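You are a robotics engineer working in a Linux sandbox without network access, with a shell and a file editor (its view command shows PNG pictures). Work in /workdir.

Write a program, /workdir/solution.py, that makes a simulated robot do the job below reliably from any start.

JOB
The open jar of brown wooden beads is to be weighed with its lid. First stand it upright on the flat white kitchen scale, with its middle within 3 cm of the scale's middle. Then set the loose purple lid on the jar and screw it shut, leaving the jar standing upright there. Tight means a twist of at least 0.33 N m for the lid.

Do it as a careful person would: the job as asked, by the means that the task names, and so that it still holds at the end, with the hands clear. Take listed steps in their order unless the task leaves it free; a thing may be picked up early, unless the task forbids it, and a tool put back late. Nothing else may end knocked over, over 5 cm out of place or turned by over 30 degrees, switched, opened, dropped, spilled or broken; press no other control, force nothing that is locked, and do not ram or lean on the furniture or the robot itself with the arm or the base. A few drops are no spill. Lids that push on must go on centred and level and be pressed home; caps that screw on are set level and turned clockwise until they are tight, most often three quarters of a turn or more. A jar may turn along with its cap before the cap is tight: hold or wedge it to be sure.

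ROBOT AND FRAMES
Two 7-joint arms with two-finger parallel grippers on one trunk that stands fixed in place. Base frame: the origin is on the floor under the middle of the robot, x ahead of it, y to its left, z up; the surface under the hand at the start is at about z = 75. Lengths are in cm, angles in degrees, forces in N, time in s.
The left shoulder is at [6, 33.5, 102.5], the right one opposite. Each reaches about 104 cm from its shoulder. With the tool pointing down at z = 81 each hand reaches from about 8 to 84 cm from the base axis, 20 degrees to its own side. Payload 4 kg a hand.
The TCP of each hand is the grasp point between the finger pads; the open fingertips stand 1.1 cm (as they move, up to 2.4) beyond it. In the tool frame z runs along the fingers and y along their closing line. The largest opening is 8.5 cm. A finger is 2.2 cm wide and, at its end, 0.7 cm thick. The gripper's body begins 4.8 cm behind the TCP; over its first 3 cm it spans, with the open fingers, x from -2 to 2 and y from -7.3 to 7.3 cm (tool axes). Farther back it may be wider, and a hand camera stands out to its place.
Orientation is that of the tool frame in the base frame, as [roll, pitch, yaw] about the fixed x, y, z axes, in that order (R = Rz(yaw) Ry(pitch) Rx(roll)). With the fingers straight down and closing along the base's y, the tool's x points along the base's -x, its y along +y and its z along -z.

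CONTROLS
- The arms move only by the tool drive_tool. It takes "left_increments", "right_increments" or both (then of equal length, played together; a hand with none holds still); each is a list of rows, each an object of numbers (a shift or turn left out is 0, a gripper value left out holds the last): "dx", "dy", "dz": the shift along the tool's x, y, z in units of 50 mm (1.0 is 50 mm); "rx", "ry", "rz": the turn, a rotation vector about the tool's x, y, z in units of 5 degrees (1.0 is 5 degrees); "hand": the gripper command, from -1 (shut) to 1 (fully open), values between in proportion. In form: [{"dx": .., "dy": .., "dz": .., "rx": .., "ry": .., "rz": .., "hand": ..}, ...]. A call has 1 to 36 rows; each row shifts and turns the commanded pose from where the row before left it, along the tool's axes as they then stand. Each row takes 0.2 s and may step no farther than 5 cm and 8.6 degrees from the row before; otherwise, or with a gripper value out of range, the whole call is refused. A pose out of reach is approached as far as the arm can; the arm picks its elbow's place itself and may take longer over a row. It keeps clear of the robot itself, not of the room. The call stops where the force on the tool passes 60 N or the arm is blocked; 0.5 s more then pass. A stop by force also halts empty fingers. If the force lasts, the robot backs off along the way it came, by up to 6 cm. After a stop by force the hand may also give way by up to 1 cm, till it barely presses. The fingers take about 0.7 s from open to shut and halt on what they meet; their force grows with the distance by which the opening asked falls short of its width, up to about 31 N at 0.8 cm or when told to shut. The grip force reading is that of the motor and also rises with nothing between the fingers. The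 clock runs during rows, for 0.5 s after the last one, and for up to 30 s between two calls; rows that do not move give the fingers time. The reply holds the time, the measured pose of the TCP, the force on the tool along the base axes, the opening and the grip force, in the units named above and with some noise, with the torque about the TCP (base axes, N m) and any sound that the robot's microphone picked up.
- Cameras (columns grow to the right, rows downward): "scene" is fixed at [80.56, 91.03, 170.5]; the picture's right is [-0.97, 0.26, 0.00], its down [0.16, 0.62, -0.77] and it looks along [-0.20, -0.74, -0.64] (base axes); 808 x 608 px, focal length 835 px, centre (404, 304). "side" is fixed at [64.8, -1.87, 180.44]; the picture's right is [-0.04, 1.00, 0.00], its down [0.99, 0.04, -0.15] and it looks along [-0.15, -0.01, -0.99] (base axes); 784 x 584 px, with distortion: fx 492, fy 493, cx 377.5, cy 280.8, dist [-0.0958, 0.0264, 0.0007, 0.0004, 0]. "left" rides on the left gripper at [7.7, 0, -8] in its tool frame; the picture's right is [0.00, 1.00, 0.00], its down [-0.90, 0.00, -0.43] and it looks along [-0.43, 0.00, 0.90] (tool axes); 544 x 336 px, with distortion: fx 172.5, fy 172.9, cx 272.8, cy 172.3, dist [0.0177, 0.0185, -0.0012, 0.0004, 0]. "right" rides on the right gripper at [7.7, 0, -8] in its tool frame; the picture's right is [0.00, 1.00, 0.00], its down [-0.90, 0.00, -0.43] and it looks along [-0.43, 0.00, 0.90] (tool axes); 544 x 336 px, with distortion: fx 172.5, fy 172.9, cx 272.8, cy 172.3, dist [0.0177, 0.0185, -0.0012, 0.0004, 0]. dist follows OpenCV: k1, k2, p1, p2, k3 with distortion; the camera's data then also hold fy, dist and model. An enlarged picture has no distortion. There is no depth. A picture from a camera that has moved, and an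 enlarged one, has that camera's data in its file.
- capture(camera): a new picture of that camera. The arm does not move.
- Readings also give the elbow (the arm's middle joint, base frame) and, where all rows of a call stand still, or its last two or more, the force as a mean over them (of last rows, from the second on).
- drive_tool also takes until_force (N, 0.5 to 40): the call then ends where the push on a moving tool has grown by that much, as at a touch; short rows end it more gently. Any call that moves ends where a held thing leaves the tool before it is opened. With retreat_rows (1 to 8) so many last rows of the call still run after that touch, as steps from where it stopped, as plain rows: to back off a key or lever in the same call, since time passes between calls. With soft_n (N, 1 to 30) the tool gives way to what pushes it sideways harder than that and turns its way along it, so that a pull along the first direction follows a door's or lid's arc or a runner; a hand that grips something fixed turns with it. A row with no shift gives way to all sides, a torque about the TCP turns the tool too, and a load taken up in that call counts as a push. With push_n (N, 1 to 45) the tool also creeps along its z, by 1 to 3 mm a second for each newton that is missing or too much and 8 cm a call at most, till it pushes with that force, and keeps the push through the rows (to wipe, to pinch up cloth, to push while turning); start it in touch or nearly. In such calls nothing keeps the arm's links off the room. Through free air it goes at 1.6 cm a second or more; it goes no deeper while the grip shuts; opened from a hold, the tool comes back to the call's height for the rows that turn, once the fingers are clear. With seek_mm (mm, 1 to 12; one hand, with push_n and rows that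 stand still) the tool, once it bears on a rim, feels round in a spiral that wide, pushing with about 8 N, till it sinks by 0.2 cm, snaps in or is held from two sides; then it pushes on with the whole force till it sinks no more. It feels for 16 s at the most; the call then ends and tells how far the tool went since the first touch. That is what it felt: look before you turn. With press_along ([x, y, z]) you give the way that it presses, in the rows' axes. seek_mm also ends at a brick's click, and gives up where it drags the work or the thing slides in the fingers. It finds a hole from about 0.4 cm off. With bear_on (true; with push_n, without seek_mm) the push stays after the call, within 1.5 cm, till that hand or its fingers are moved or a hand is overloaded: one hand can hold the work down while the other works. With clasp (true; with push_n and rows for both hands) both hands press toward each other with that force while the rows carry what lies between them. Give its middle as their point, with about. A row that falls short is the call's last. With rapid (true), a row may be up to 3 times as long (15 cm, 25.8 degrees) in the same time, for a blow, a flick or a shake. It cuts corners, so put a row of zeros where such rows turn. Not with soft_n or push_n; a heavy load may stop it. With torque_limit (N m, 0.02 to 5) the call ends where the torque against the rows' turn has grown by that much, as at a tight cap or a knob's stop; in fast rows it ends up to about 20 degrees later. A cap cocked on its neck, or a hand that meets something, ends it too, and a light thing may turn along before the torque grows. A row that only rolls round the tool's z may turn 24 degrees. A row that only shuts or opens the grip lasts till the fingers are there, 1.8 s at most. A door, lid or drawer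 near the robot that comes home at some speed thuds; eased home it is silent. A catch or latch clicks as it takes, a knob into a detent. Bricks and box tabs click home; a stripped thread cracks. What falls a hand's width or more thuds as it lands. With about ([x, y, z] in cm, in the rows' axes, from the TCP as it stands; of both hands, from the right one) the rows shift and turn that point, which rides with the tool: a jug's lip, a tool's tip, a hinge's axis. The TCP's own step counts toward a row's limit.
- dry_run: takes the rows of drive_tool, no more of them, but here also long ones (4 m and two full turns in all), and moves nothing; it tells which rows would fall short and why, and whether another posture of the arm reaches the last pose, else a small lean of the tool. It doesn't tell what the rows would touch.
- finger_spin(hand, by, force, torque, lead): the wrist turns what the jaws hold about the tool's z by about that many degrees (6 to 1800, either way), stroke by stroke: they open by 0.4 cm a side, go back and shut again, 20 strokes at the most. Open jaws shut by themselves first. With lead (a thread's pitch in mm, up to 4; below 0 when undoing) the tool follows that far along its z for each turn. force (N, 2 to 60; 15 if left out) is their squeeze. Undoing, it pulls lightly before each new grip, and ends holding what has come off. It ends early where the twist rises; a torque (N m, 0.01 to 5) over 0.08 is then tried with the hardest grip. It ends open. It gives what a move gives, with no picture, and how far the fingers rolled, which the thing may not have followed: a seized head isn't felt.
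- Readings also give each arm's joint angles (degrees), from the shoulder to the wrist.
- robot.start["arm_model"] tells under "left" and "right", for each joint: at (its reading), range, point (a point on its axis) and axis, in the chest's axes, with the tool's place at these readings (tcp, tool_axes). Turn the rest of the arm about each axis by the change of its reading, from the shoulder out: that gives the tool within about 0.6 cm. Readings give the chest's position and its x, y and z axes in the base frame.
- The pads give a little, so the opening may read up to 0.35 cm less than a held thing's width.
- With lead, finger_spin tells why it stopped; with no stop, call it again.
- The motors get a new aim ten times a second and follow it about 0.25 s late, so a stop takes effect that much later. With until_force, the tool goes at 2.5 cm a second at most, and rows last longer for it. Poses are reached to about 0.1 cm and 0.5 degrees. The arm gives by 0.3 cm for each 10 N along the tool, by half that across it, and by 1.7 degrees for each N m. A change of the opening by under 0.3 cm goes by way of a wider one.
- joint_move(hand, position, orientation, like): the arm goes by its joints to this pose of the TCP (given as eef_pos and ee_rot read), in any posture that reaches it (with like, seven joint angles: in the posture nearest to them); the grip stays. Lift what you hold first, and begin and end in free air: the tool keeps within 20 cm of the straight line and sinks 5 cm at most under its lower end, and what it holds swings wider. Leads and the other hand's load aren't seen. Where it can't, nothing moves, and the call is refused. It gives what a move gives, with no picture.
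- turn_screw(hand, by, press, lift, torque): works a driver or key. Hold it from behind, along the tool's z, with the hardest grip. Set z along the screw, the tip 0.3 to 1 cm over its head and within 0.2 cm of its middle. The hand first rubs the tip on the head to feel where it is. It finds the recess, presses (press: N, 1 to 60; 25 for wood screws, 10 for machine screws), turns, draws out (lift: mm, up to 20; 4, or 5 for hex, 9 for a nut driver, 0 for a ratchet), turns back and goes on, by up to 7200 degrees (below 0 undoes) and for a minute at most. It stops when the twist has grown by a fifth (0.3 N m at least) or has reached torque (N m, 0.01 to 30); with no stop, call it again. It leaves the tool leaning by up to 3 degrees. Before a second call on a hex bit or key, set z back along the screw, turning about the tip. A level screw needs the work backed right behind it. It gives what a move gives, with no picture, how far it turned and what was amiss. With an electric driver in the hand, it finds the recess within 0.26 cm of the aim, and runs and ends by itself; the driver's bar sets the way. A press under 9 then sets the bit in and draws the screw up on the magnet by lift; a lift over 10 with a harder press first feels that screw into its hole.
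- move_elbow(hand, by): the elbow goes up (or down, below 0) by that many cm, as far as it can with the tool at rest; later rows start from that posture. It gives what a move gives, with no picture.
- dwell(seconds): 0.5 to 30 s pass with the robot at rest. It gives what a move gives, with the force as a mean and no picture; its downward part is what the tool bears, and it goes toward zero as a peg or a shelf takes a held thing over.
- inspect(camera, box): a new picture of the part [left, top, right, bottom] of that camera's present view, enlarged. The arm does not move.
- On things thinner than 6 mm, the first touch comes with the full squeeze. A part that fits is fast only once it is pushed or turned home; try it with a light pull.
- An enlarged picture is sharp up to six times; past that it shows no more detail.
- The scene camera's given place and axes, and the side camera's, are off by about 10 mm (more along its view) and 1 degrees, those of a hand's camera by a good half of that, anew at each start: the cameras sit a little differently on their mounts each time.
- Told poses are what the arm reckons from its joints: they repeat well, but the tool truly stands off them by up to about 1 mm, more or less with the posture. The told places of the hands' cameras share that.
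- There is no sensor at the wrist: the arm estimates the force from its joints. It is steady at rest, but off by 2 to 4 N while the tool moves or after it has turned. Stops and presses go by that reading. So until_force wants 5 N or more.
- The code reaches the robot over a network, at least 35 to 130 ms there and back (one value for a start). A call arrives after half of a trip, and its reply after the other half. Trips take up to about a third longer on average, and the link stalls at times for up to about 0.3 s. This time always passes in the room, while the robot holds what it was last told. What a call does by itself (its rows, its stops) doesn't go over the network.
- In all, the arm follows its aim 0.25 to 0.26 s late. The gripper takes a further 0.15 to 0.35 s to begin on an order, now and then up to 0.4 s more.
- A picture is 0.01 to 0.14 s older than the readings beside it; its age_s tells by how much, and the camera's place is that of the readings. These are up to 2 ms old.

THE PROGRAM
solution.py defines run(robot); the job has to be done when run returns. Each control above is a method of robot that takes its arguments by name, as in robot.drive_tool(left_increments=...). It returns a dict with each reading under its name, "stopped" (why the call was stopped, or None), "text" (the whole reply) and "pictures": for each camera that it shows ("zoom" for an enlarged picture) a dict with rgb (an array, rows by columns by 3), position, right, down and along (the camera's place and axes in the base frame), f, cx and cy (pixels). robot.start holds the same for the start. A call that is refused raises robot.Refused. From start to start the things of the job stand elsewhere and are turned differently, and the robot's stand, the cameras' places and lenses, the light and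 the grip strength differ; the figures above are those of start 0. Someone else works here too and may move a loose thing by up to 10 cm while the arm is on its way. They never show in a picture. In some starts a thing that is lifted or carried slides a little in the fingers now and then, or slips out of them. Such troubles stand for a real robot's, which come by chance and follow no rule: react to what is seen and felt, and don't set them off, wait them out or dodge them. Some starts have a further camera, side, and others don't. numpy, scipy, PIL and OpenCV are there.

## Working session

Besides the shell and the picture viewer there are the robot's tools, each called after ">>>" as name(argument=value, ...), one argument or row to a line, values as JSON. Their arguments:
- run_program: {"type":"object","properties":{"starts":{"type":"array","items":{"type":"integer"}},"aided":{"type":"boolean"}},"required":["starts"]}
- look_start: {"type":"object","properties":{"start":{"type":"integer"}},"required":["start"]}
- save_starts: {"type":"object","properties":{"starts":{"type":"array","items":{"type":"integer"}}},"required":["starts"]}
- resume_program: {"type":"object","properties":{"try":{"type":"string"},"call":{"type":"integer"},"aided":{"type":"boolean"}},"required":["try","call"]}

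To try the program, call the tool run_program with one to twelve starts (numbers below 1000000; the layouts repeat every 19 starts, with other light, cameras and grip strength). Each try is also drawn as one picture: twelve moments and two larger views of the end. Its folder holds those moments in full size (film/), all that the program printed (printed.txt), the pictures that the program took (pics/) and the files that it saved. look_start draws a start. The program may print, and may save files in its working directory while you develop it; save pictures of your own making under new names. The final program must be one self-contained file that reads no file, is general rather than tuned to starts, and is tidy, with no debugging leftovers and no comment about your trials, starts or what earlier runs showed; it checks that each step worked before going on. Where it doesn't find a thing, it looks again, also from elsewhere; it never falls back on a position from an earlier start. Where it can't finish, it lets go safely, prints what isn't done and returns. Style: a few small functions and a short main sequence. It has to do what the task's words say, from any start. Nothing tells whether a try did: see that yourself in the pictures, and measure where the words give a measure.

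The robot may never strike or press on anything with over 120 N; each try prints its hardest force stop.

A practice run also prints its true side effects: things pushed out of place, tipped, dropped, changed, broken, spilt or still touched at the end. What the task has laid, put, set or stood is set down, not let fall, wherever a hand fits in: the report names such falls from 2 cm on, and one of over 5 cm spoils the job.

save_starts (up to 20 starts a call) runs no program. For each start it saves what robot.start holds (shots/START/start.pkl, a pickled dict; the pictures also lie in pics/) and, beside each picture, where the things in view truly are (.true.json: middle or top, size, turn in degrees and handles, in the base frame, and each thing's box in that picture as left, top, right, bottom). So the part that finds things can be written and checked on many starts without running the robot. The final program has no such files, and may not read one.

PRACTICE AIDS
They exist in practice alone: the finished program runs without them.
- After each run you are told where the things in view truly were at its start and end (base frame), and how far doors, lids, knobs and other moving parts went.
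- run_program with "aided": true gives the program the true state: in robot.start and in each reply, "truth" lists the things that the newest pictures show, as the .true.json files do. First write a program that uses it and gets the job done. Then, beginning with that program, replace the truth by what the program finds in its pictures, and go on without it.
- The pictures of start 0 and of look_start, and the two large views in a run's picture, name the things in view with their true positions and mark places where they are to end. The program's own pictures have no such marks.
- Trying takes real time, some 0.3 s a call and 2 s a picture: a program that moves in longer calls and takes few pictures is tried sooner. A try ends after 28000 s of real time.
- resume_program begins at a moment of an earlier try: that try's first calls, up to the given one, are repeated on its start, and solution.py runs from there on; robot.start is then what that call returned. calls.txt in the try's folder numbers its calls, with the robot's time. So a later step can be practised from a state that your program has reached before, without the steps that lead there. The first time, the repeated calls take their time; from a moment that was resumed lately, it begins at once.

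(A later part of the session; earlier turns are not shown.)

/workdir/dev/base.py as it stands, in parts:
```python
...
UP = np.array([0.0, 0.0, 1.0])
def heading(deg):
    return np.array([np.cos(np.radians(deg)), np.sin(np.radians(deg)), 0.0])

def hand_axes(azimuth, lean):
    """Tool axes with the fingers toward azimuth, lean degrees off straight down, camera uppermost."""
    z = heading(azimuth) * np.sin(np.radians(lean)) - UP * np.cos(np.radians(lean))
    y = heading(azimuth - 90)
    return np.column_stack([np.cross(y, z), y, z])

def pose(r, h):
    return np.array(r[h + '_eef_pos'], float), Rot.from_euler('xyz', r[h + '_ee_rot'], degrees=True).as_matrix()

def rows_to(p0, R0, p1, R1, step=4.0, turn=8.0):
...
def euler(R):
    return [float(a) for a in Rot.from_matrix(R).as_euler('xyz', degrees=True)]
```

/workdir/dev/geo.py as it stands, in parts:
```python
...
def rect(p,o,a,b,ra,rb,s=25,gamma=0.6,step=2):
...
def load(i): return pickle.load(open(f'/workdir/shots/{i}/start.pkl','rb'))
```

```bash
cd /workdir; cat > dev/t3.py <<'E'
import sys; sys.path.insert(0,'dev')
from geo import *
from base import *
from PIL import Image
ims=[]
r,z=pickle.load(open('runs/002_start0/top.pkl','rb')); p,R=pose(r,'right')
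ims.append(rect(z['pictures']['zoom'],p,R[:,1],-R[:,2],(-12,12),(-4,22),s=30))
r,z=pickle.load(open('runs/002_start0/side.pkl','rb')); p,R=pose(r,'right')
ims.append(rect(z['pictures']['zoom'],p,R[:,0],-R[:,2],(-12,12),(-4,22),s=30))
Image.fromarray(np.hstack(ims)).save('pics/hand_rect2.png')
a=Image.open('runs/002_start0/pics/014_zoom.png'); b=Image.open('runs/002_start0/pics/011_zoom.png'); c=Image.open('runs/002_start0/pics/010_left.png')
W=Image.new('RGB',(808+544,672)); W.paste(a,(0,0)); W.paste(b,(808,0)); W.paste(c,(808,336)); W.save('pics/v.png')
E
python3 dev/t3.py
```

```text
(no output)
```

View /workdir/pics/hand_rect2.png

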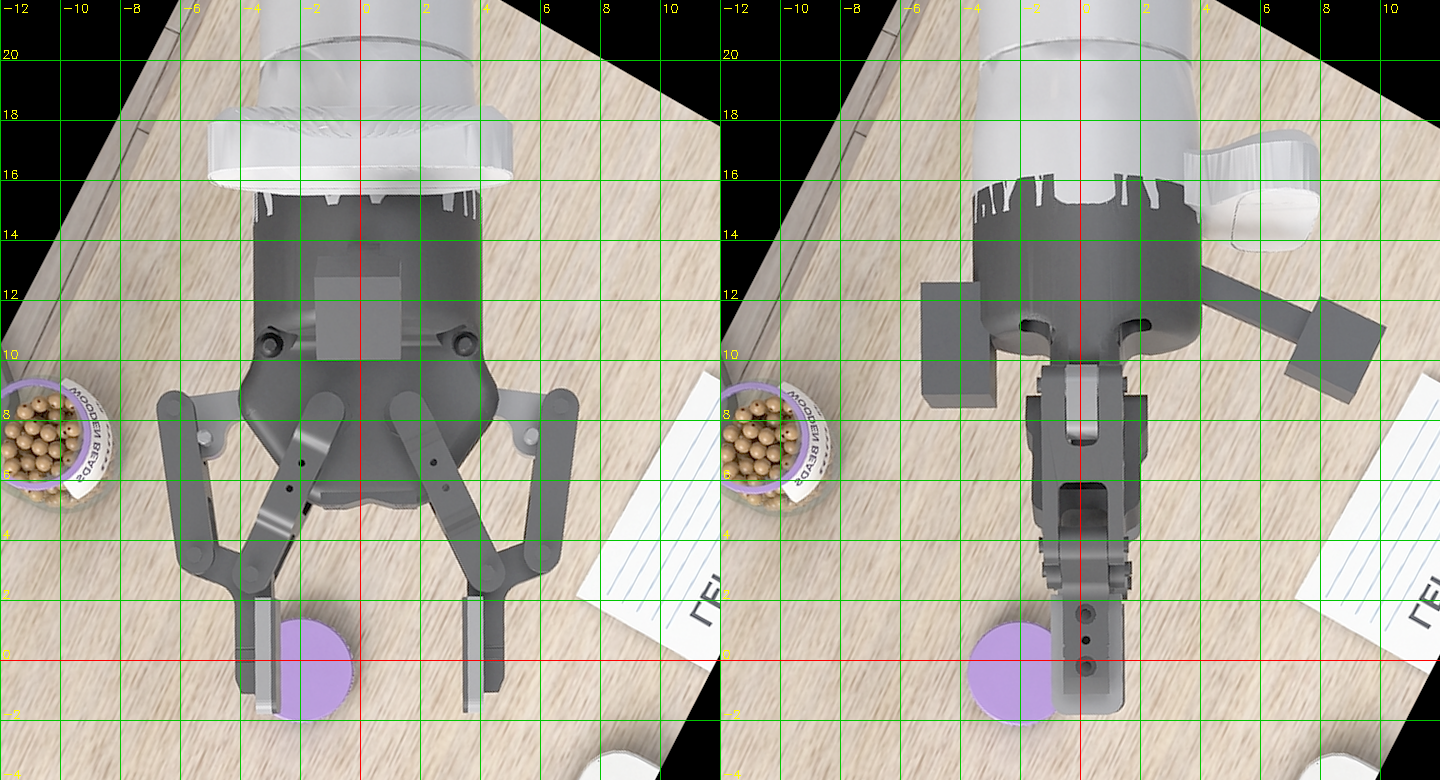

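View /workdir/pics/v.png

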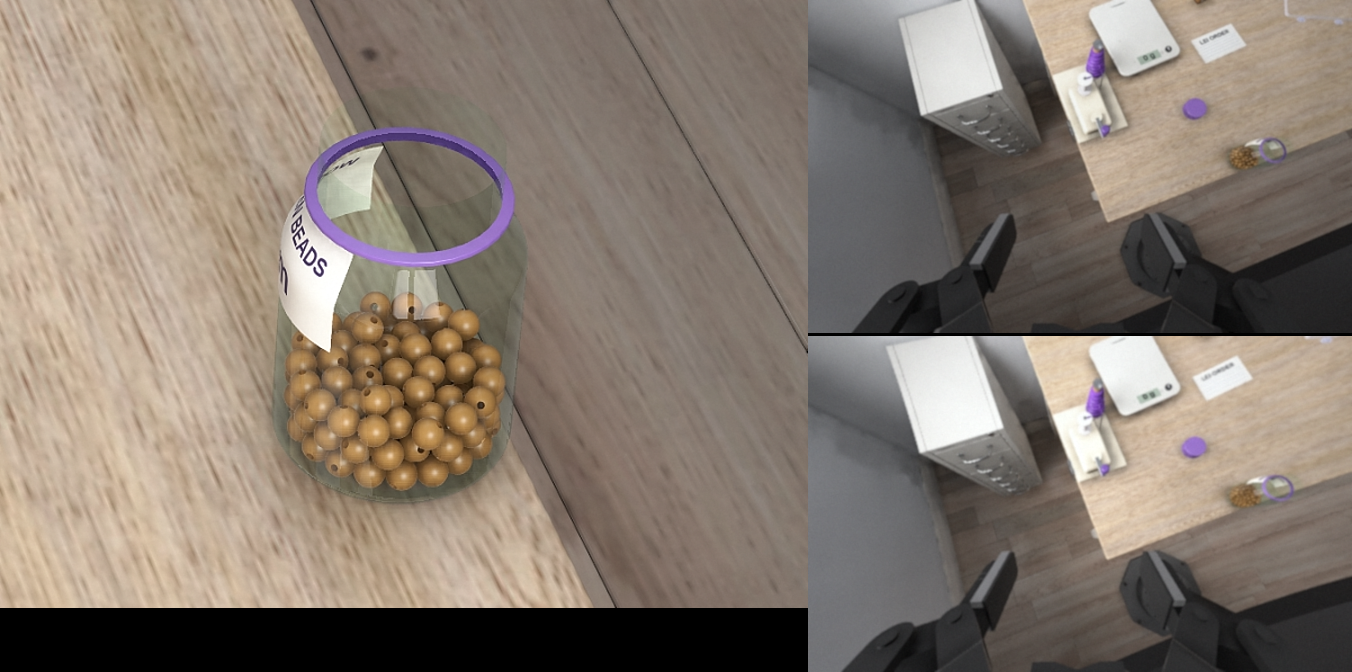

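```bash
cd /workdir; cat > dev/coll.py <<'E'
import sys; sys.path.insert(0,'/workdir/dev')
from base import *
from scipy.spatial import cKDTree
def boxpts(c,ax,h,s=0.45):
    g=[np.linspace(-a,a,max(2,int(2*a/s)+1)) for a in h]
    P=np.stack(np.meshgrid(*g,indexing='ij'),-1).reshape(-1,3)
    P=P[(np.abs(np.abs(P)-h)<1e-6).any(1)]
    return np.array(c)+P@np.array(ax)
def box(x,y,z): return boxpts([np.mean(x),np.mean(y),np.mean(z)],np.eye(3),np.array([np.ptp(x),np.ptp(y),np.ptp(z)])/2)
def link(a,b,r,hx):
    a=np.array([0,*a]);b=np.array([0,*b]);d=b-a;L=np.linalg.norm(d);d/=L
    return boxpts((a+b)/2,[[1,0,0],np.cross(d,[1,0,0]),d],np.array([hx,r,L/2+r*0.8]))
def tip(w): return 1.1+np.sqrt(5.715**2-(3.76-(8.54-w)/2)**2)-4.3
def hand(w):
    t=tip(w); P={}
    f=[box((-1.1,1.1),(w/2,w/2+.75),(t-3.75,t)),box((-.8,.8),(w/2+.7,w/2+1.4),(t-4.5,t-.6)),
       link((w/2+.9,t-4.6),(w/2+2.7,t-5.3),.6,1.5),link((w/2+2.7,t-5.3),(6.35,-8.3),.6,1.35),link((w/2+.9,t-4.6),(1.3,-8.1),.6,1.95),link((3,-8.4),(6.3,-8.3),.6,.6)]
    f=np.vstack(f); P['fing']=np.vstack([f,f*[1,-1,1]])
    P['base']=np.vstack([box((-2,2),(-2.5,2.5),(-10,-4.8)),box((-2,2),(-4.3,4.3),(-10.3,-7))])
    a=np.linspace(0,6.28,50); 
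    P['cyl']=np.array([[r*np.cos(u),r*np.sin(u),z] for z,r in [(-10,2.5),(-10,3.2)]+[(z,3.9 if z>-27 else 4.7) for z in np.arange(-10.3,-35,-.6)] for u in a])
    P['conn']=box((-5.6,-3),(-1.5,1.5),(-12.6,-8.2))
    P['cam']=np.vstack([boxpts((8.4,0,-10.0),[[.9,0,.43],[0,1,0],[-.43,0,.9]],np.array([1.25,1.35,1.5])),boxpts((5.6,0,-11.9),[[.9,0,.43],[0,1,0],[-.43,0,.9]],np.array([2,.6,.5]))])
    P['vis']=box((3.5,8),(-4.7,4.7),(-17,-13.9))
    return P
def place(H,p,R): return {k:p+v@R.T for k,v in H.items()}
def clearance(A,B):
    names=sum([[k]*len(v) for k,v in A.items()],[]); T=cKDTree(np.vstack(list(A.values())))
    best=(99,)
    for k,v in B.items():
        d,i=T.query(v,distance_upper_bound=6); j=d.argmin()
        if d[j]<best[0]: best=(round(d[j],1),names[i[j]],k)
    return best
if __name__=='__main__':
    HR=hand(5.9); HL=hand(7.0)
    for leanR,h,off in [(85,5.7,.8),(80,5.0,.8),(75,4.5,.8),(87,5.9,1.0)]:
        RR=hand_axes(65,leanR); A=place(HR,np.array([0,0,h])-off*RR[:,2],RR)
        print('right',leanR,h,{k:round(v[:,2].min(),1) for k,v in A.items()})
        for lean in (25,35,45,55):
            out=[]
            for az in (25,10,-5,-20,-35,-50,-65):
                R=hand_axes(az,lean); corner=np.array([0,0,8.3])-.3*heading(az)
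                p=corner-R@np.array([-1.1,0,2.1])
                out.append('%d:%s'%(az,'/'.join(map(str,clearance(A,place(HL,p,R))))))
            print('  lean',lean,' '.join(out))
E
python3 dev/coll.py
```

```text
right 85 5.7 {'fing': np.float64(4.0), 'base': np.float64(4.2), 'cyl': np.float64(2.8), 'conn': np.float64(0.9), 'cam': np.float64(10.4), 'vis': np.float64(10.5)}
  lean 25 25:0.8/fing/fing 10:0.3/cam/fing -5:0.3/cam/fing -20:1.1/cam/fing -35:1.4/base/fing -50:1.0/fing/fing -65:0.8/fing/fing
  lean 35 25:0.2/cam/fing 10:0.1/cam/fing -5:0.3/cam/fing -20:1.1/cam/fing -35:1.3/base/fing -50:0.9/fing/fing -65:0.8/fing/fing
  lean 45 25:0.0/cam/fing 10:0.0/cam/fing -5:0.3/cam/fing -20:1.2/base/fing -35:1.3/base/fing -50:0.9/fing/fing -65:0.7/fing/fing
  lean 55 25:0.1/cam/fing 10:0.1/cam/fing -5:0.9/cam/fing -20:1.1/base/fing -35:1.2/base/fing -50:0.8/fing/fing -65:0.6/fing/fing
right 80 5.0 {'fing': np.float64(3.6), 'base': np.float64(4.0), 'cyl': np.float64(3.1), 'conn': np.float64(1.0), 'cam': np.float64(10.8), 'vis': np.float64(11.0)}
  lean 25 25:0.8/cam/fing 10:0.1/cam/fing -5:0.1/cam/fing -20:0.3/cam/fing -35:0.9/cam/fing -50:1.2/fing/fing -65:1.2/fing/fing
  lean 35 25:0.1/cam/fing 10:0.1/cam/fing -5:0.1/cam/fing -20:0.3/cam/fing -35:1.3/base/fing -50:1.1/fing/fing -65:1.1/fing/fing
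  lean 45 25:0.1/cam/base 10:0.1/cam/fing -5:0.2/cam/fing -20:1.0/cam/fing -35:1.3/base/fing -50:1.1/fing/fing -65:1.1/fing/fing
  lean 55 25:0.1/cam/fing 10:0.1/cam/fing -5:0.4/cam/fing -20:1.1/base/fing -35:1.3/base/fing -50:1.0/fing/fing -65:1.1/fing/fing
right 75 4.5 {'fing': np.float64(3.1), 'base': np.float64(4.0), 'cyl': np.float64(3.6), 'conn': np.float64(1.4), 'cam': np.float64(11.4), 'vis': np.float64(11.7)}
  lean 25 25:0.4/cam/fing 10:0.1/cam/fing -5:0.1/cam/fing -20:0.1/cam/fing -35:0.4/cam/fing -50:1.2/fing/fing -65:1.3/fing/fing
  lean 35 25:0.1/cam/base 10:0.1/cam/fing -5:0.1/cam/fing -20:0.1/cam/fing -35:1.1/base/fing -50:1.2/fing/fing -65:1.3/fing/fing
  lean 45 25:0.1/cam/fing 10:0.1/cam/fing -5:0.1/cam/fing -20:0.5/cam/fing -35:1.1/base/fing -50:1.1/fing/fing -65:1.3/fing/fing
  lean 55 25:0.0/cam/base 10:0.1/cam/fing -5:0.2/cam/fing -20:0.9/base/fing -35:1.1/base/fing -50:1.1/fing/fing -65:1.2/fing/fing
right 87 5.9 {'fing': np.float64(4.1), 'base': np.float64(4.2), 'cyl': np.float64(2.6), 'conn': np.float64(0.8), 'cam': np.float64(10.2), 'vis': np.float64(10.2)}
  lean 25 25:0.8/fing/fing 10:0.8/cam/fing -5:0.9/cam/fing -20:1.4/base/fing -35:1.5/base/fing -50:1.0/fing/fing -65:0.8/fing/fing
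  lean 35 25:0.4/cam/fing 10:0.2/cam/fing -5:0.8/cam/fing -20:1.3/base/fing -35:1.5/base/fing -50:1.0/fing/fing -65:0.7/fing/fing
  lean 45 25:0.1/cam/fing 10:0.1/cam/fing -5:0.8/cam/fing -20:1.3/base/fing -35:1.4/base/fing -50:0.9/fing/fing -65:0.7/fing/fing
  lean 55 25:0.0/cam/fing 10:0.1/cam/fing -5:1.2/cam/fing -20:1.2/base/fing -35:1.3/fing/fing -50:0.9/fing/fing -65:0.6/fing/fing
```

```bash
cd /workdir; cat > dev/kin.py <<'E'
import sys; sys.path.insert(0,'/workdir/dev')
from base import *
from scipy.optimize import least_squares
S=pickle.load(open('/workdir/shots/0/start.pkl','rb'))
def fk(h,q,S=S):
    m=S['arm_model'][h]; R=np.eye(3); t=np.array(S['chest position']); pts=[]
    for a,p,ax,qq in zip(m['at'],m['point'],m['axis'],q):
        p=np.array(p); pts.append(R@p+t)
        Q=Rot.from_rotvec(np.array(ax)*np.radians(qq-a)).as_matrix()
        t=t+R@(p-Q@p); R=R@Q
    return R@m['tcp']+t, R@np.array(m['tool_axes']).T, np.array(pts)
def ik(h,p,R,q0,w=0.01):
    lim=np.array(S['arm_model'][h]['range'])
    def f(q):
        a,B,pts=fk(h,q)
        return np.r_[a-p,Rot.from_matrix(R.T@B).as_rotvec()*30,w*q[2]*.1]
    r=least_squares(f,np.clip(q0,lim[:,0]+1,lim[:,1]-1),bounds=(lim[:,0],lim[:,1]))
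    return r.x,np.linalg.norm(r.fun[:6]),fk(h,r.x)[2]
if __name__=='__main__':
    np.set_printoptions(precision=0,suppress=True,linewidth=150)
    print(fk('right',[2.4, 37.0, -2.3, 108.8, -114.1, 72.9, 150.0])[0])
    for xy in [(33,-10),(36,-5),(43,-5),(41,-28),(50,-34),(55,-38),(60,-21),(63,-4),(63,10),(73,6),(83,6),(83,16)]:
        for az in (50,65,80,95):
          for back,z in ((0,80),(9,88)):
            R=hand_axes(az,80); p=np.array([*xy,z])-(.8+back)*R[:,2]
            q,e,pts=ik('right',p,R,[10,40,0,100,60,-70,-30])
            print(xy,az,back,q,'%.1f'%e,'w%.0f'%np.linalg.norm(pts[5]-pts[1]),end=' | ' if not back else '\n')
    for xy in [(48,0),(58,10),(63,10),(73,6),(81,6),(82,16)]:
        for az in (-20,-45,-70):
            R=hand_axes(az,35); p=np.array([*xy,87 if xy[0]>60 else 77])
            q,e,pts=ik('left',p,R,[0,30,0,90,0,30,-30])
            print('L',xy,az,q,'%.1f'%e,'w%.0f'%np.linalg.norm(pts[5]-pts[1]))
E
python3 dev/kin.py
```

```text
[ 62.  -2. 110.]
(33, -10) 50 0 [-77. 126. -26. 145.  55. -37. 103.] 4.0 w24 | (33, -10) 50 9 [-109.  106.  -37.  145.  175.  -14.  -31.] 9.4 w24
(33, -10) 65 0 [-84. 126. -52. 145. -32. -21. 171.] 0.8 w24 | (33, -10) 65 9 [-92.  93. -56. 145. 175. -14. -53.] 3.8 w24
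(33, -10) 80 0 [-20.  78.   0. 137.  92. -76.  36.] 0.0 w29 | (33, -10) 80 9 [-40.  58.   0. 140. 116. -72.  16.] 0.0 w27
(33, -10) 95 0 [-15.  72.   0. 125. 107. -75.  16.] 0.0 w35 | (33, -10) 95 9 [-29.  55.   0. 124. 124. -80.  -1.] 0.0 w36
(36, -5) 50 0 [-46. 126. -37. 145.  50. -64. 100.] 2.8 w24 | (36, -5) 50 9 [-94. 120. -42. 145.  41.  -5. 104.] 10.3 w24
(36, -5) 65 0 [-32.  97. -29. 145.  59. -64.  68.] 0.0 w24 | (36, -5) 65 9 [-77.  99. -61. 145.  63.  -2.  55.] 4.4 w24
(36, -5) 80 0 [ -7.  76.   0. 135.  82. -83.  31.] 0.0 w30 | (36, -5) 80 9 [-27.  58.   0. 140. 103. -75.  18.] 0.0 w27
(36, -5) 95 0 [ -6.  71.   0. 122.  98. -78.  13.] 0.0 w37 | (36, -5) 95 9 [-20.  55.   0. 123. 115. -81.  -2.] 0.0 w36
(43, -5) 50 0 [   9.   87.   -4.  145.   45. -117.   37.] 0.0 w24 | (43, -5) 50 9 [-77. 126. -74. 145. -37. -27. 161.] 7.0 w24
(43, -5) 65 0 [ -1.  77.  -0. 136.  65. -94.  30.] 0.0 w29 | (43, -5) 65 9 [-72. 114. -82. 145. -56. -26. 166.] 0.4 w24
(43, -5) 80 0 [ -5.  71.   0. 124.  83. -82.  15.] 0.0 w36 | (43, -5) 80 9 [-21.  55.   0. 129. 100. -79.   4.] 0.0 w33
(43, -5) 95 0 [ -5.  70.   0. 109. 100. -80.  -1.] 0.0 w43 | (43, -5) 95 9 [-17.  57.   0. 110. 113. -85. -12.] 0.0 w43
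(41, -28) 50 0 [-52.  77.   0. 136.  95. -75.  33.] 0.0 w30 | (41, -28) 50 9 [-70.  57.   0. 138. 117. -73.  13.] 0.0 w28
(41, -28) 65 0 [-47.  71.   0. 123. 109. -75.  14.] 0.0 w36 | (41, -28) 65 9 [-60.  55.   0. 122. 126. -82.  -2.] 0.0 w37
(41, -28) 80 0 [-41.  70.   0. 111. 121. -80.   0.] 0.0 w43 | (41, -28) 80 9 [-51.  57.   0. 106. 132. -91. -13.] 0.0 w45
(41, -28) 95 0 [-35.  71.   0.  98. 131. -87.  -9.] 0.0 w49 | (41, -28) 95 9 [ -42.   61.    0.   90.  137. -101.  -19.] 0.0 w53
(50, -34) 50 0 [-46.  71.   0. 119.  95. -79.   9.] 0.0 w39 | (50, -34) 50 9 [-60.  55.   0. 121. 111. -81.  -4.] 0.0 w37
(50, -34) 65 0 [-44.  70.   0. 104. 110. -82.  -5.] 0.0 w46 | (50, -34) 65 9 [-54.  58.   0. 103. 121. -90. -17.] 0.0 w47
(50, -34) 80 0 [-40.  72.   0.  89. 121. -89. -16.] 0.0 w53 | (50, -34) 80 9 [ -48.   63.    0.   83.  127. -101.  -26.] 0.0 w55
(50, -34) 95 0 [ -35.   76.    0.   74.  130. -100.  -23.] 0.0 w59 | (50, -34) 95 9 [ -41.   71.    0.   62.  132. -114.  -34.] 0.0 w63
(55, -38) 50 0 [-45.  70.   0. 107.  96. -80.  -3.] 0.0 w44 | (55, -38) 50 9 [-57.  57.   0. 110. 109. -84. -13.] 0.0 w43
(55, -38) 65 0 [-43.  72.   0.  92. 110. -85. -16.] 0.0 w52 | (55, -38) 65 9 [-52.  62.   0.  89. 119. -94. -26.] 0.0 w53
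(55, -38) 80 0 [-39.  76.   0.  74. 121. -95. -26.] 0.0 w59 | (55, -38) 80 9 [ -47.   69.    0.   67.  125. -107.  -36.] 0.0 w62
(55, -38) 95 0 [ -35.   82.    0.   55.  128. -108.  -33.] 0.0 w65 | (55, -38) 95 9 [ -46.   81.  -21.   38.  141. -117.  -53.] 0.0 w70
(60, -21) 50 0 [-20.  70.   0. 116.  69. -82.   6.] 0.0 w40 | (60, -21) 50 9 [-34.  55.   0. 126.  84. -80.   1.] 0.0 w35
(60, -21) 65 0 [-22.  70.   0. 102.  88. -80.  -8.] 0.0 w47 | (60, -21) 65 9 [-33.  57.   0. 106. 101. -83. -17.] 0.0 w45
(60, -21) 80 0 [-21.  73.   0.  85. 104. -85. -22.] 0.0 w55 | (60, -21) 80 9 [-30.  63.   0.  84. 113. -92. -30.] 0.0 w55
(60, -21) 95 0 [-19.  79.   0.  65. 115. -95. -33.] 0.0 w62 | (60, -21) 95 9 [ -26.   72.    0.   58.  119. -106.  -43.] 0.0 w64
(63, -4) 50 0 [  8.  70.  -0. 114.  42. -83.   3.] 0.0 w41 | (63, -4) 50 9 [ -3.  55.  -0. 131.  53. -84.   5.] 0.0 w32
(63, -4) 65 0 [  1.  70.   0. 102.  66. -77.  -7.] 0.0 w47 | (63, -4) 65 9 [-11.  56.   0. 113.  78. -78. -11.] 0.0 w41
(63, -4) 80 0 [ -2.  73.   0.  86.  86. -78. -22.] 0.0 w54 | (63, -4) 80 9 [-12.  61.   0.  92.  96. -82. -28.] 0.0 w52
(63, -4) 95 0 [ -2.  78.   0.  65. 102. -86. -36.] 0.0 w62 | (63, -4) 95 9 [-10.  69.   0.  66. 108. -93. -43.] 0.0 w62
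(63, 10) 50 0 [ 27.  70.  -0. 106.  23. -77.  -1.] 0.0 w45 | (63, 10) 50 9 [ 21.  55.  -0. 127.  29. -82.   1.] 0.0 w34
(63, 10) 65 0 [ 18.  71.  -0.  97.  49. -72.  -9.] 0.0 w49 | (63, 10) 65 9 [  9.  56.  -0. 113.  58. -74.  -9.] 0.0 w41
(63, 10) 80 0 [ 13.  74.   0.  83.  72. -72. -23.] 0.0 w56 | (63, 10) 80 9 [  4.  60.   0.  94.  82. -75. -26.] 0.0 w51
(63, 10) 95 0 [ 11.  79.   0.  62.  91. -78. -39.] 0.0 w63 | (63, 10) 95 9 [  3.  68.   0.  69.  98. -84. -43.] 0.0 w61
(73, 6) 50 0 [ 18.  72.  -0.  91.  35. -66. -10.] 0.0 w52 | (73, 6) 50 9 [ 11.  56.  -0. 111.  41. -70.  -9.] 0.0 w43
(73, 6) 65 0 [ 11.  75.   0.  78.  61. -65. -24.] 0.0 w57 | (73, 6) 65 9 [  3.  60.   0.  94.  69. -69. -24.] 0.0 w51
(73, 6) 80 0 [  8.  81.   0.  58.  83. -71. -41.] 0.0 w64 | (73, 6) 80 9 [ -1.  68.   0.  70.  90. -76. -43.] 0.0 w61
(73, 6) 95 0 [  6.  94.   0.  22.  98. -84. -64.] 0.0 w72 | (73, 6) 95 9 [ -1.  83.   0.  31. 102. -91. -66.] 0.0 w71
(83, 6) 50 0 [ 15.  78.   0.  68.  45. -53. -24.] 0.0 w61 | (83, 6) 50 9 [  9.  61.   0.  90.  49. -60. -21.] 0.0 w52
(83, 6) 65 0 [  9.  84.   0.  50.  73. -58. -45.] 0.0 w67 | (83, 6) 65 9 [  2.  68.   0.  70.  76. -64. -42.] 0.0 w61
(83, 6) 80 0 [  8. 102.  90.   2.   7. -72. -80.] 0.3 w74 | (83, 6) 80 9 [ -0.  82.   0.  34.  95. -77. -66.] 0.0 w70
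(83, 6) 95 0 [  8. 102. 136.   2. -36. -78. -80.] 5.8 w74 | (83, 6) 95 9 [  1.  95. 135.   2. -35. -87. -85.] 5.1 w74
(83, 16) 50 0 [ 24.  81.   0.  58.  38. -45. -24.] 0.0 w64 | (83, 16) 50 9 [ 20.  63.   0.  84.  39. -53. -20.] 0.0 w55
(83, 16) 65 0 [ 18.  87.   0.  40.  70. -50. -49.] 0.0 w69 | (83, 16) 65 9 [ 12.  69.   0.  66.  69. -57. -42.] 0.0 w62
(83, 16) 80 0 [ 17. 103. 127.   2. -32. -61. -82.] 1.6 w74 | (83, 16) 80 9 [  8.  83.   0.  30.  93. -70. -69.] 0.0 w71
(83, 16) 95 0 [ 16. 102. 136.   2. -38. -70. -81.] 7.0 w74 | (83, 16) 95 9 [  9.  95. 135.   2. -35. -79. -87.] 5.4 w74
L (48, 0) -20 [ 47.  44.   0. 122. -41. -23.  16.] 0.0 w37
L (48, 0) -45 [ 35.  43.   0. 124.  16. -23.  -6.] 0.0 w36
L (48, 0) -70 [ 24.  45.  -0. 117.  73. -25. -31.] 0.0 w39
L (58, 10) -20 [ 25.  45.   0. 118. -10. -18.   5.] 0.0 w39
L (58, 10) -45 [ 15.  46.  -0. 114.  57. -20. -30.] 0.0 w41
L (58, 10) -70 [  8.  49.  -0. 103. -74.  32. 129.] 0.0 w46
L (63, 10) -20 [ 23.  35.  -0. 106.  23.   4. -25.] 0.0 w45
L (63, 10) -45 [ 13.  37.  -0. 103. -62.  20.  87.] 0.0 w47
L (63, 10) -70 [  7.  42.  -0.  91. -50.  42. 100.] 0.0 w52
L (73, 6) -20 [22. 45. -0. 83.  5. 16. -7.] 0.0 w55
L (73, 6) -45 [ 15.  47.  -0.  79. -38.  28.  60.] 0.0 w57
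L (73, 6) -70 [  9.  54.  -0.  64. -40.  51.  84.] 0.0 w63
L (81, 6) -20 [20. 54. -0. 64. -0. 27.  1.] 0.0 w63
L (81, 6) -45 [ 13.  57.  -0.  57. -29.  39.  51.] 0.0 w65
L (81, 6) -70 [  8.  68.  -0.  34. -34.  65.  73.] 0.0 w70
L (82, 16) -20 [ 10.  52.  -0.  68. -13.  25.  20.] 0.0 w61
L (82, 16) -45 [  4.  57.  -0.  58. -34.  42.  62.] 0.0 w64
L (82, 16) -70 [  0.  68.  -0.  33. -35.  70.  80.] 0.0 w71
```

```bash
cd /workdir; cat > dev/exp.py <<'E'

class Bot:
    def __init__(s, robot):
        s.robot = robot; s.r = robot.start; s.n = 0
    def log(s, tag, r, hands=('left', 'right')):
        if 'left_eef_pos' in r: s.r = r
        print('==', tag, 't', r.get('clock'), 'STOP' if r['stopped'] else '', r['stopped'] or '')
        for h in hands:
            p, R = pose(r, h)
            az = np.degrees(np.arctan2(R[1, 1], R[0, 1])) + 90; lean = np.degrees(np.arccos(-R[2, 2]))
            print('   ', h[0], r[h + '_eef_pos'], 'az %.1f lean %.1f' % (az, lean), 'F', r.get(h + '_mean force', r[h + '_contact_force']), 'T', r[h + '_ft_torque'], 'w', r[h + '_gripper_width'], r[h + '_grasp_force'], 'q', [round(a) for a in r[h + '_joint angles']])
        for line in r['text'].split('\n'):
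            if not line.startswith(('left', 'right', 'chest', 'clock')): print('    |', line)
        return r
    def go(s, h, p, R=None, step=4.0, turn=8.0, tag='go', **kw):
        p0, R0 = pose(s.r, h)
        rows = rows_to(p0, R0, np.array(p, float), R0 if R is None else R, step, turn)
        return s.log(tag, s.robot.drive_tool(**{h + '_increments': rows}, **kw), (h,))
    def grip(s, h, w, tag='grip'):
        return s.log(tag, s.robot.drive_tool(**{h + '_increments': [{'hand': min(1, w / 8.5 * 2 - 1)}]}))
    def jm(s, h, p, R, like):
        return s.log('jm', s.robot.joint_move(hand=h, position=[float(a) for a in p], orientation=euler(R), like=like), (h,))
    def snap(s, h, P, half=4.5, tag=''):
        p, R = pose(s.r, h)
        c = R.T @ (np.array(P) - p) - [7.7, 0, -8]
        z = c @ [-.43, 0, .903]; u = 272.8 + 172.5 * c[1] / z; v = 172.3 + 172.5 * (c @ [-.903, 0, -.43]) / z
        b = max(28, 172.5 * half / z)
        r = s.robot.inspect(camera=h, box=[int(max(0, u - b)), int(max(0, v - b)), int(min(544, u + b)), int(min(336, v + b))])
        s.n += 1
        pickle.dump(dict(pic=r['pictures']['zoom'], r={k: v for k, v in s.r.items() if k not in ('pictures',)}, hand=h, truth=r.get('truth'), P=P), open('snap_%02d_%s_%s.pkl' % (s.n, h, tag), 'wb'))
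        s.truth(r)
    def truth(s, r):
        for t in r.get('truth') or []:
            if t['name'] in ('bead jar', 'lid'): print('    truth', {k: v for k, v in t.items() if k not in ('size', 'box')})

def thing(r, n):
    return np.array([t for t in r['truth'] if t['name'] == n][0]['centre'], float)
E
cat dev/base.py dev/exp.py > solution.py; cat >> solution.py <<'E'

def run(robot):
    b = Bot(robot)
    jar, lid, scale = (thing(b.r, n) for n in ('bead jar', 'lid', 'kitchen scale'))
    b.jm('left', [52, 24, 105], hand_axes(-20, 35), [10, 10, 0, 100, 0, 30, 0])
    az = 85
    R = hand_axes(az, 80)
    g = np.array([*jar[:2], 80.0]) - 0.8 * R[:, 2]
    ring = np.array([*jar[:2], 82.8])
    b.jm('right', g - 10 * heading(az) + 18 * UP, R, [-20, 45, 0, 120, 110, -80, 0])
    b.snap('right', ring, tag='ring')
    b.go('right', g - 8 * heading(az), R)
    b.snap('right', ring, tag='ring')
    b.go('right', g, R, step=2)
    b.snap('right', ring, tag='ring')
    b.grip('right', 0)
    b.go('right', g + 4 * UP, step=1)
    b.snap('right', ring + 4 * UP, tag='ringheld')
    R = hand_axes(65, 80)
    g = np.array([*scale[:2], 81.8]) - 0.8 * R[:, 2]
    b.go('right', g + 2.2 * UP, R, step=2, turn=3)
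    b.go('right', g + 0.5 * UP, R, step=1)
    b.go('right', g - 0.5 * UP, R, step=0.2, until_force=5)
    b.grip('right', 8.5)
    ring = np.array([*scale[:2], 84.6])
    b.snap('right', ring, tag='ring')
    b.go('right', g - 7 * heading(65), R, step=2)
    b.snap('right', ring, tag='ring')
    for az, back, up in ((-70, 0, 12), (-70, 0, 4), (-30, 0, 4), (10, 0, 4)):
        R = hand_axes(az, 35)
        g = np.array([*lid[:2], 75.2]) - 0.2 * heading(az) - R @ [-1.1, 0, 2.14]
        b.go('left', g + up * UP, R)
        b.snap('left', lid, tag='lid')
    b.grip('left', 7)
    b.go('left', g, R, step=1)
    b.snap('left', lid, tag='lid')
    b.grip('left', 0)
    b.snap('left', lid, tag='lidgripped')
    b.go('left', g + 14 * UP, R, step=2)
    b.snap('left', lid + 14 * UP, tag='lidheld')
    R = hand_axes(65, 80)
    b.go('right', np.array([*scale[:2], 81.8]) - 0.8 * R[:, 2], R, step=2)
    b.grip('right', 0)
    az = -22
    R = hand_axes(az, 35)
    g = np.array([*scale[:2], 86.1 + 0.2]) - 0.2 * heading(az) - R @ [-1.1, 0, 2.14]
    b.go('left', g + 3 * UP - 7 * heading(az), R, step=3)
    b.snap('left', ring, tag='ring')
    b.snap('right', ring, tag='ring')
    b.go('left', g + 0.6 * UP, R, step=1)
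    b.snap('right', ring + 1.5 * UP, half=5, tag='both')
    robot.inspect(camera='scene', box=[150, 300, 350, 470])
E
```

```text
(no output)
```

>>> run_program(
  starts=[0],
  aided=true,
)

```text
start 0: the program ran to its end; ended at 56 s after 40 calls; force stops 0; side effects: bead jar tipped; scale was pushed out of place; picture: runs/003_start0/film.png
truly, at the start (base frame, cm): bead jar middle [42.9, -4.8, 79.6], turned 62.0 degrees; kitchen scale middle [83.0, 6.0, 75.9], turned -86.0 degrees; winder crank middle [60.3, 24.5, 80.2], turned to 0.0 degrees (shut 0.0, open 360.0); lid middle [58.0, 0.0, 75.7], turned -90.0 degrees; winder spool middle [70.4, 24.5, 80.7], turned to 0.0 degrees (shut 0.0, open 360.0); index card middle [73.0, -15.0, 75.1], turned -85.0 degrees; kitchen scale tare button middle [74.8, -0.1, 76.9], slid to -0.0 (shut 0.0, open 0.2)
truly, at the end (base frame, cm): bead jar middle [73.6, 1.8, 77.9], turned 53.0 degrees; kitchen scale middle [90.1, 7.1, 75.9], turned -73.0 degrees; kitchen scale tare button middle [83.5, -0.6, 76.9], slid to -0.0 (shut 0.0, open 0.2); lid middle [78.6, -3.6, 75.7], turned -125.0 degrees; winder spool middle [70.4, 24.5, 80.7], turned to 0.0 degrees (shut 0.0, open 360.0); glue pot switch middle [99.4, -10.0, 77.0], turned to 12.0 degrees (shut 12.0, open -12.0); index card middle [73.0, -15.0, 75.1], turned -85.0 degrees; rubber stamp middle [88.0, -18.0, 78.9], turned -82.0 degrees; glue pot middle [106.0, -10.0, 77.8], turned -90.0 degrees; winder crank middle [60.3, 24.5, 80.2], turned to 0.0 degrees (shut 0.0, open 360.0); desk lamp middle [107.6, 19.0, 97.8], turned -78.0 degrees; desk lamp switch middle [115.6, 15.9, 77.2], slid to -0.0 (shut 0.0, open 0.2); glue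 pot cord middle [122.8, -7.6, 77.1]; desk lamp cord middle [126.1, 8.4, 77.5]; ink pad middle [110.0, -31.0, 75.8], turned -90.0 degrees
truly, parts that move: winder crank turns from 0 (shut) to 360 (open) degrees: 0 at the start, 0 to 0 on the way, 0 at the end; winder spool turns from 0 (shut) to 360 (open) degrees: 0 at the start, 0 to 0 on the way, 0 at the end; kitchen scale tare button slides from 0 (shut) to 2 (open) mm: -0 at the start, -0 to -0 on the way, -0 at the end; left bead box latch turns from 0 (shut) to 70 (open) degrees: 70 at the start, 70 to 70 on the way, 70 at the end; right bead box latch turns from 0 (shut) to 70 (open) degrees: 70 at the start, 70 to 70 on the way, 70 at the end; glue pot switch turns from 12 (shut) to -12 (open) degrees: 12 at the start, 12 to 12 on the way, 12 at the end; desk lamp switch slides from 0 (shut) to 2 (open) mm: -0 at the start, -0 to -0 on the way, -0 at the end
 98, -64, 29, -8]
    truth {'name': 'bead jar', 'centre': [73.6, 1.8, 77.9], 'yaw': 53.0, 'tilt': 91, 'foot_top_z': [74.2, 81.6]}
    truth {'name': 'lid', 'centre': [78.6, -3.6, 75.7], 'yaw': -125.0, 'tilt': 0, 'foot_top_z': [75.0, 76.5]}
== grip t 45.5  
    l [57.51, -0.05, 77.58] az 10.1 lean 34.9 F [-2.5, -0.09, 7.13] T [0.21, 0.65, 0.23] w 0.0 25.5 q [82, 68, 65, 98, -64, 29, -8]
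    r [79.7, -1.04, 81.93] az 64.8 lean 80.1 F [0.34, 1.02, -1.97] T [0.16, -0.11, -0.17] w 8.53 0.1 q [0, 78, -8, 63, 78, -60, -37]
    truth {'name': 'bead jar', 'centre': [73.6, 1.8, 77.9], 'yaw': 53.0, 'tilt': 91, 'foot_top_z': [74.2, 81.6]}
    truth {'name': 'lid', 'centre': [78.6, -3.6, 75.7], 'yaw': -125.0, 'tilt': 0, 'foot_top_z': [75.0, 76.5]}
== go t 47.7  
    l [57.41, -0.09, 91.58] az 10.0 lean 34.9 F [-1.0, -1.4, 6.4] T [0.17, 0.73, 0.42] w 0.0 24.8 q [86, 58, 78, 94, -51, 44, -13]
    truth {'name': 'bead jar', 'centre': [73.6, 1.8, 77.9], 'yaw': 53.0, 'tilt': 91, 'foot_top_z': [74.2, 81.6]}
    truth {'name': 'lid', 'centre': [78.6, -3.6, 75.7], 'yaw': -125.0, 'tilt': 0, 'foot_top_z': [75.0, 76.5]}
== go t 49.3  
    r [82.6, 5.24, 81.89] az 65.0 lean 80.2 F [0.5, -0.7, -1.1] T [0.21, -0.17, 0.06] w 8.53 0.0 q [6, 82, -8, 51, 79, -55, -44]
== grip t 51.0  
    l [57.43, -0.04, 91.56] az 10.1 lean 34.9 F [-2.31, -0.41, 6.59] T [0.08, 0.62, 0.32] w 0.0 25.2 q [86, 58, 78, 94, -51, 44, -13]
    r [82.65, 5.32, 81.94] az 65.0 lean 80.1 F [0.79, -0.55, -0.45] T [-0.1, -0.13, 0.07] w 0.0 22.8 q [7, 82, -7, 51, 79, -55, -44]
== go t 53.8  
    l [76.11, 8.66, 91.74] az -22.3 lean 35.1 F [-0.6, -1.5, 7.0] T [0.6, 0.79, 0.46] w 0.0 25.4 q [42, 50, 46, 77, -64, 40, 47]
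    truth {'name': 'bead jar', 'centre': [73.6, 1.8, 77.9], 'yaw': 53.0, 'tilt': 91, 'foot_top_z': [74.2, 81.6]}
    truth {'name': 'lid', 'centre': [78.6, -3.6, 75.7], 'yaw': -125.0, 'tilt': 0, 'foot_top_z': [75.0, 76.5]}
    truth {'name': 'bead jar', 'centre': [73.6, 1.8, 77.9], 'yaw': 53.0, 'tilt': 91, 'foot_top_z': [74.2, 81.6]}
    truth {'name': 'lid', 'centre': [78.6, -3.6, 75.7], 'yaw': -125.0, 'tilt': 0, 'foot_top_z': [75.0, 76.5]}
== go t 56.0  
    l [82.51, 6.31, 89.23] az -21.7 lean 34.9 F [-1.0, -1.8, 7.4] T [0.66, 0.8, 0.56] w 0.0 24.9 q [38, 61, 49, 59, -63, 46, 36]
    truth {'name': 'bead jar', 'centre': [73.6, 1.8, 77.9], 'yaw': 53.0, 'tilt': 91, 'foot_top_z': [74.2, 81.6]}
    truth {'name': 'lid', 'centre': [78.6, -3.6, 75.7], 'yaw': -125.0, 'tilt': 0, 'foot_top_z': [75.0, 76.5]}
```

```bash
cd /workdir; head -c 5000 runs/003_start0/printed.txt
```

```text
== jm t 6.5  
    l [52.03, 24.0, 105.01] az -19.8 lean 34.9 F [0.6, -1.1, 8.1] T [0.5, 1.11, 0.37] w 8.53 0.0 q [-8, 2, -14, 114, -15, 30, 25]
== jm t 16.5  
    r [41.95, -15.54, 98.19] az 84.8 lean 79.7 F [1.1, 1.8, -5.8] T [1.1, 0.15, -0.16] w 8.53 0.1 q [-20, 41, 2, 124, 108, -85, -14]
    truth {'name': 'bead jar', 'centre': [42.9, -4.8, 79.6], 'yaw': 62.0, 'tilt': 0, 'foot_top_z': [75.0, 84.3]}
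    truth {'name': 'lid', 'centre': [58.0, 0.0, 75.7], 'yaw': -90.0, 'tilt': 0, 'foot_top_z': [75.0, 76.5]}
== go t 18.1  
    r [42.14, -13.46, 80.11] az 85.3 lean 80.6 F [-0.2, 0.3, -4.4] T [0.97, 0.05, -0.28] w 8.53 0.1 q [-17, 71, 1, 117, 102, -80, 8]
    truth {'name': 'bead jar', 'centre': [42.9, -4.8, 79.6], 'yaw': 62.0, 'tilt': 0, 'foot_top_z': [75.0, 84.3]}
    truth {'name': 'lid', 'centre': [58.0, 0.0, 75.7], 'yaw': -90.0, 'tilt': 0, 'foot_top_z': [75.0, 76.5]}
== go t 19.7  
    r [42.8, -5.5, 80.09] az 84.8 lean 79.8 F [0.4, 0.9, -4.8] T [0.95, 0.16, -0.25] w 8.53 0.1 q [-9, 71, -5, 119, 89, -75, 10]
    truth {'name': 'bead jar', 'centre': [42.9, -4.8, 79.6], 'yaw': 62.0, 'tilt': 0, 'foot_top_z': [75.0, 84.3]}
    truth {'name': 'lid', 'centre': [58.0, 0.0, 75.7], 'yaw': -90.0, 'tilt': 0, 'foot_top_z': [75.0, 76.5]}
== grip t 21.6  
    l [52.04, 24.0, 105.03] az -19.9 lean 34.9 F [-0.78, -1.27, 7.45] T [0.55, 0.84, 0.44] w 8.53 0.1 q [-8, 2, -14, 114, -15, 30, 25]
    r [42.81, -5.53, 80.11] az 84.8 lean 79.8 F [0.56, 1.28, -4.64] T [0.97, 0.08, -0.19] w 5.92 30.5 q [-9, 71, -5, 119, 89, -75, 10]
== go t 23.6  
    r [42.92, -5.6, 84.19] az 84.9 lean 79.6 F [1.6, -0.2, -4.8] T [0.95, 0.14, 0.0] w 4.56 27.9 q [-9, 64, -6, 122, 90, -74, 6]
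    truth {'name': 'bead jar', 'centre': [42.9, -4.6, 79.9], 'yaw': 63.0, 'tilt': 7, 'foot_top_z': [74.8, 85.0]}
    truth {'name': 'lid', 'centre': [58.0, 0.0, 75.7], 'yaw': -90.0, 'tilt': 0, 'foot_top_z': [75.0, 76.5]}
== go t 28.6 STOP stopped in row 21 (right hand): the held thing left the tool; the commanded pose is now the measured one
    r [81.87, 5.12, 84.11] az 65.9 lean 80.2 F [1.7, 0.4, -4.3] T [1.02, -0.04, 0.04] w 0.0 23.9 q [6, 79, -8, 54, 80, -55, -45]
    | stopped in row 21 (right hand): the held thing left the tool; the commanded pose is now the measured one
== go t 29.5  
    r [82.59, 5.28, 82.46] az 65.1 lean 80.2 F [1.0, 0.2, -3.5] T [0.85, 0.11, 0.02] w 0.0 23.7 q [6, 81, -8, 52, 79, -55, -44]
== go t 31.3  
    r [82.69, 5.35, 81.41] az 65.0 lean 79.7 F [-0.4, 0.1, -0.3] T [0.11, -0.11, -0.14] w 0.0 23.3 q [7, 82, -7, 50, 79, -54, -45]
== grip t 33.0  
    l [52.04, 24.0, 105.03] az -19.9 lean 34.9 F [-1.55, -1.39, 7.49] T [0.58, 0.83, 0.5] w 8.53 0.1 q [-8, 2, -14, 114, -15, 30, 25]
    r [82.71, 5.32, 81.42] az 65.0 lean 79.7 F [-0.36, 0.26, -0.33] T [0.01, -0.02, -0.04] w 8.53 0.0 q [7, 82, -7, 50, 79, -54, -45]
    truth {'name': 'bead jar', 'centre': [74.6, 3.0, 77.9], 'yaw': -131.0, 'tilt': 91, 'foot_top_z': [74.2, 81.6]}
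    truth {'name': 'lid', 'centre': [78.6, -3.5, 75.7], 'yaw': -125.0, 'tilt': 0, 'foot_top_z': [75.0, 76.5]}
== go t 34.6  
    r [79.66, -1.02, 81.93] az 64.7 lean 80.1 F [0.4, 0.3, -0.5] T [0.14, 0.01, -0.06] w 8.53 0.1 q [1, 78, -8, 63, 78, -60, -37]
    truth {'name': 'bead jar', 'centre': [73.6, 1.8, 77.9], 'yaw': 53.0, 'tilt': 91, 'foot_top_z': [74.2, 81.6]}
    truth {'name': 'lid', 'centre': [78.6, -3.6, 75.7], 'yaw': -125.0, 'tilt': 0, 'foot_top_z': [75.0, 76.5]}
== go t 36.8  
    l [57.75, 0.47, 89.57] az -70.1 lean 34.8 F [-1.2, -2.0, 6.9] T [0.88, 0.42, 0.36] w 8.53 0.1 q [0, 41, -31, 95, -15, 25, 62]
    truth {'name': 'bead jar', 'centre': [73.6, 1.8, 77.9], 'yaw': 53.0, 'tilt': 91, 'foot_top_z': [74.2, 81.6]}
    truth {'name': 'lid', 'centre': [78.6, -3.6, 75.7], 'yaw': -125.0, 'tilt': 0, 'foot_top_z': [75.0, 76.5]}
== go t 37.8  
    l [57.87, 0.48, 81.66] az -70.0 lean 35.4 F [-2.2, -1.5, 5.5] T [0.68, 0.18, 0.52] w 8.53 0.1 q [-1, 50, -33, 98, -13, 15, 66]
    truth {'name': 'bead jar', 'centre': [73.6, 1.8, 77.9], 'yaw': 53.0, 'tilt': 91, 'foot_top_z': [74.2, 81.6]}
    truth {'name': 'lid', 'centre': [78.6, -3.6, 75.7], 'yaw': -125.0, 'tilt': 0, 'foot_top_z': [75.0, 76.5]}
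== go t 39.5  
    l [57.6, 0.41, 81.57] az -29.9 lean 35.0 F [1.1, -2.4, 6.0] T [0.67, 0.9, 0.48] w 8.53 0.0 q [30, 41, -4, 109, -39, -7, 38]
    truth {'name': 'bead jar', 'centre': [73.6, 1.8, 77.9], 'yaw': 53.0, 'tilt': 91, 'foot_top_z': [74.2, 81.6]}
    truth {'name': 'lid', 'centre': [78.6, -3.6, 75.7], 'yaw': -125.0, 'tilt': 0, 'foot_top_z': [75.0, 76.5]}
== go t 41.4  
    l [57.39, -0.24, 81.59] az 10.1 lean 34.7 F [0.7, -3.6, 5.3] T [0.45, 0.98, 0.67] w 8.53 0.2 q [84, 66, 69, 97, -61, 34, -9]
    truth {'name': 'bead jar', 'centre': [73.6, 1.8, 77.9], 'yaw': 53.0, 'tilt': 91, 'foot_top_z': [74.2, 81.6]}
    truth {'name': 'lid', 'centre': [78.6, -3.6, 75.7], 'yaw': -125.0, 'tilt': 0, 'foot_top_z': [75.0, 76.5]}
== grip t 42.6  
    l [57.42, -0.23, 81.57] az 10.1 lean 34.9 F [0.1, -2.43, 6.32] T [0.37, 1.0, 0.6
```

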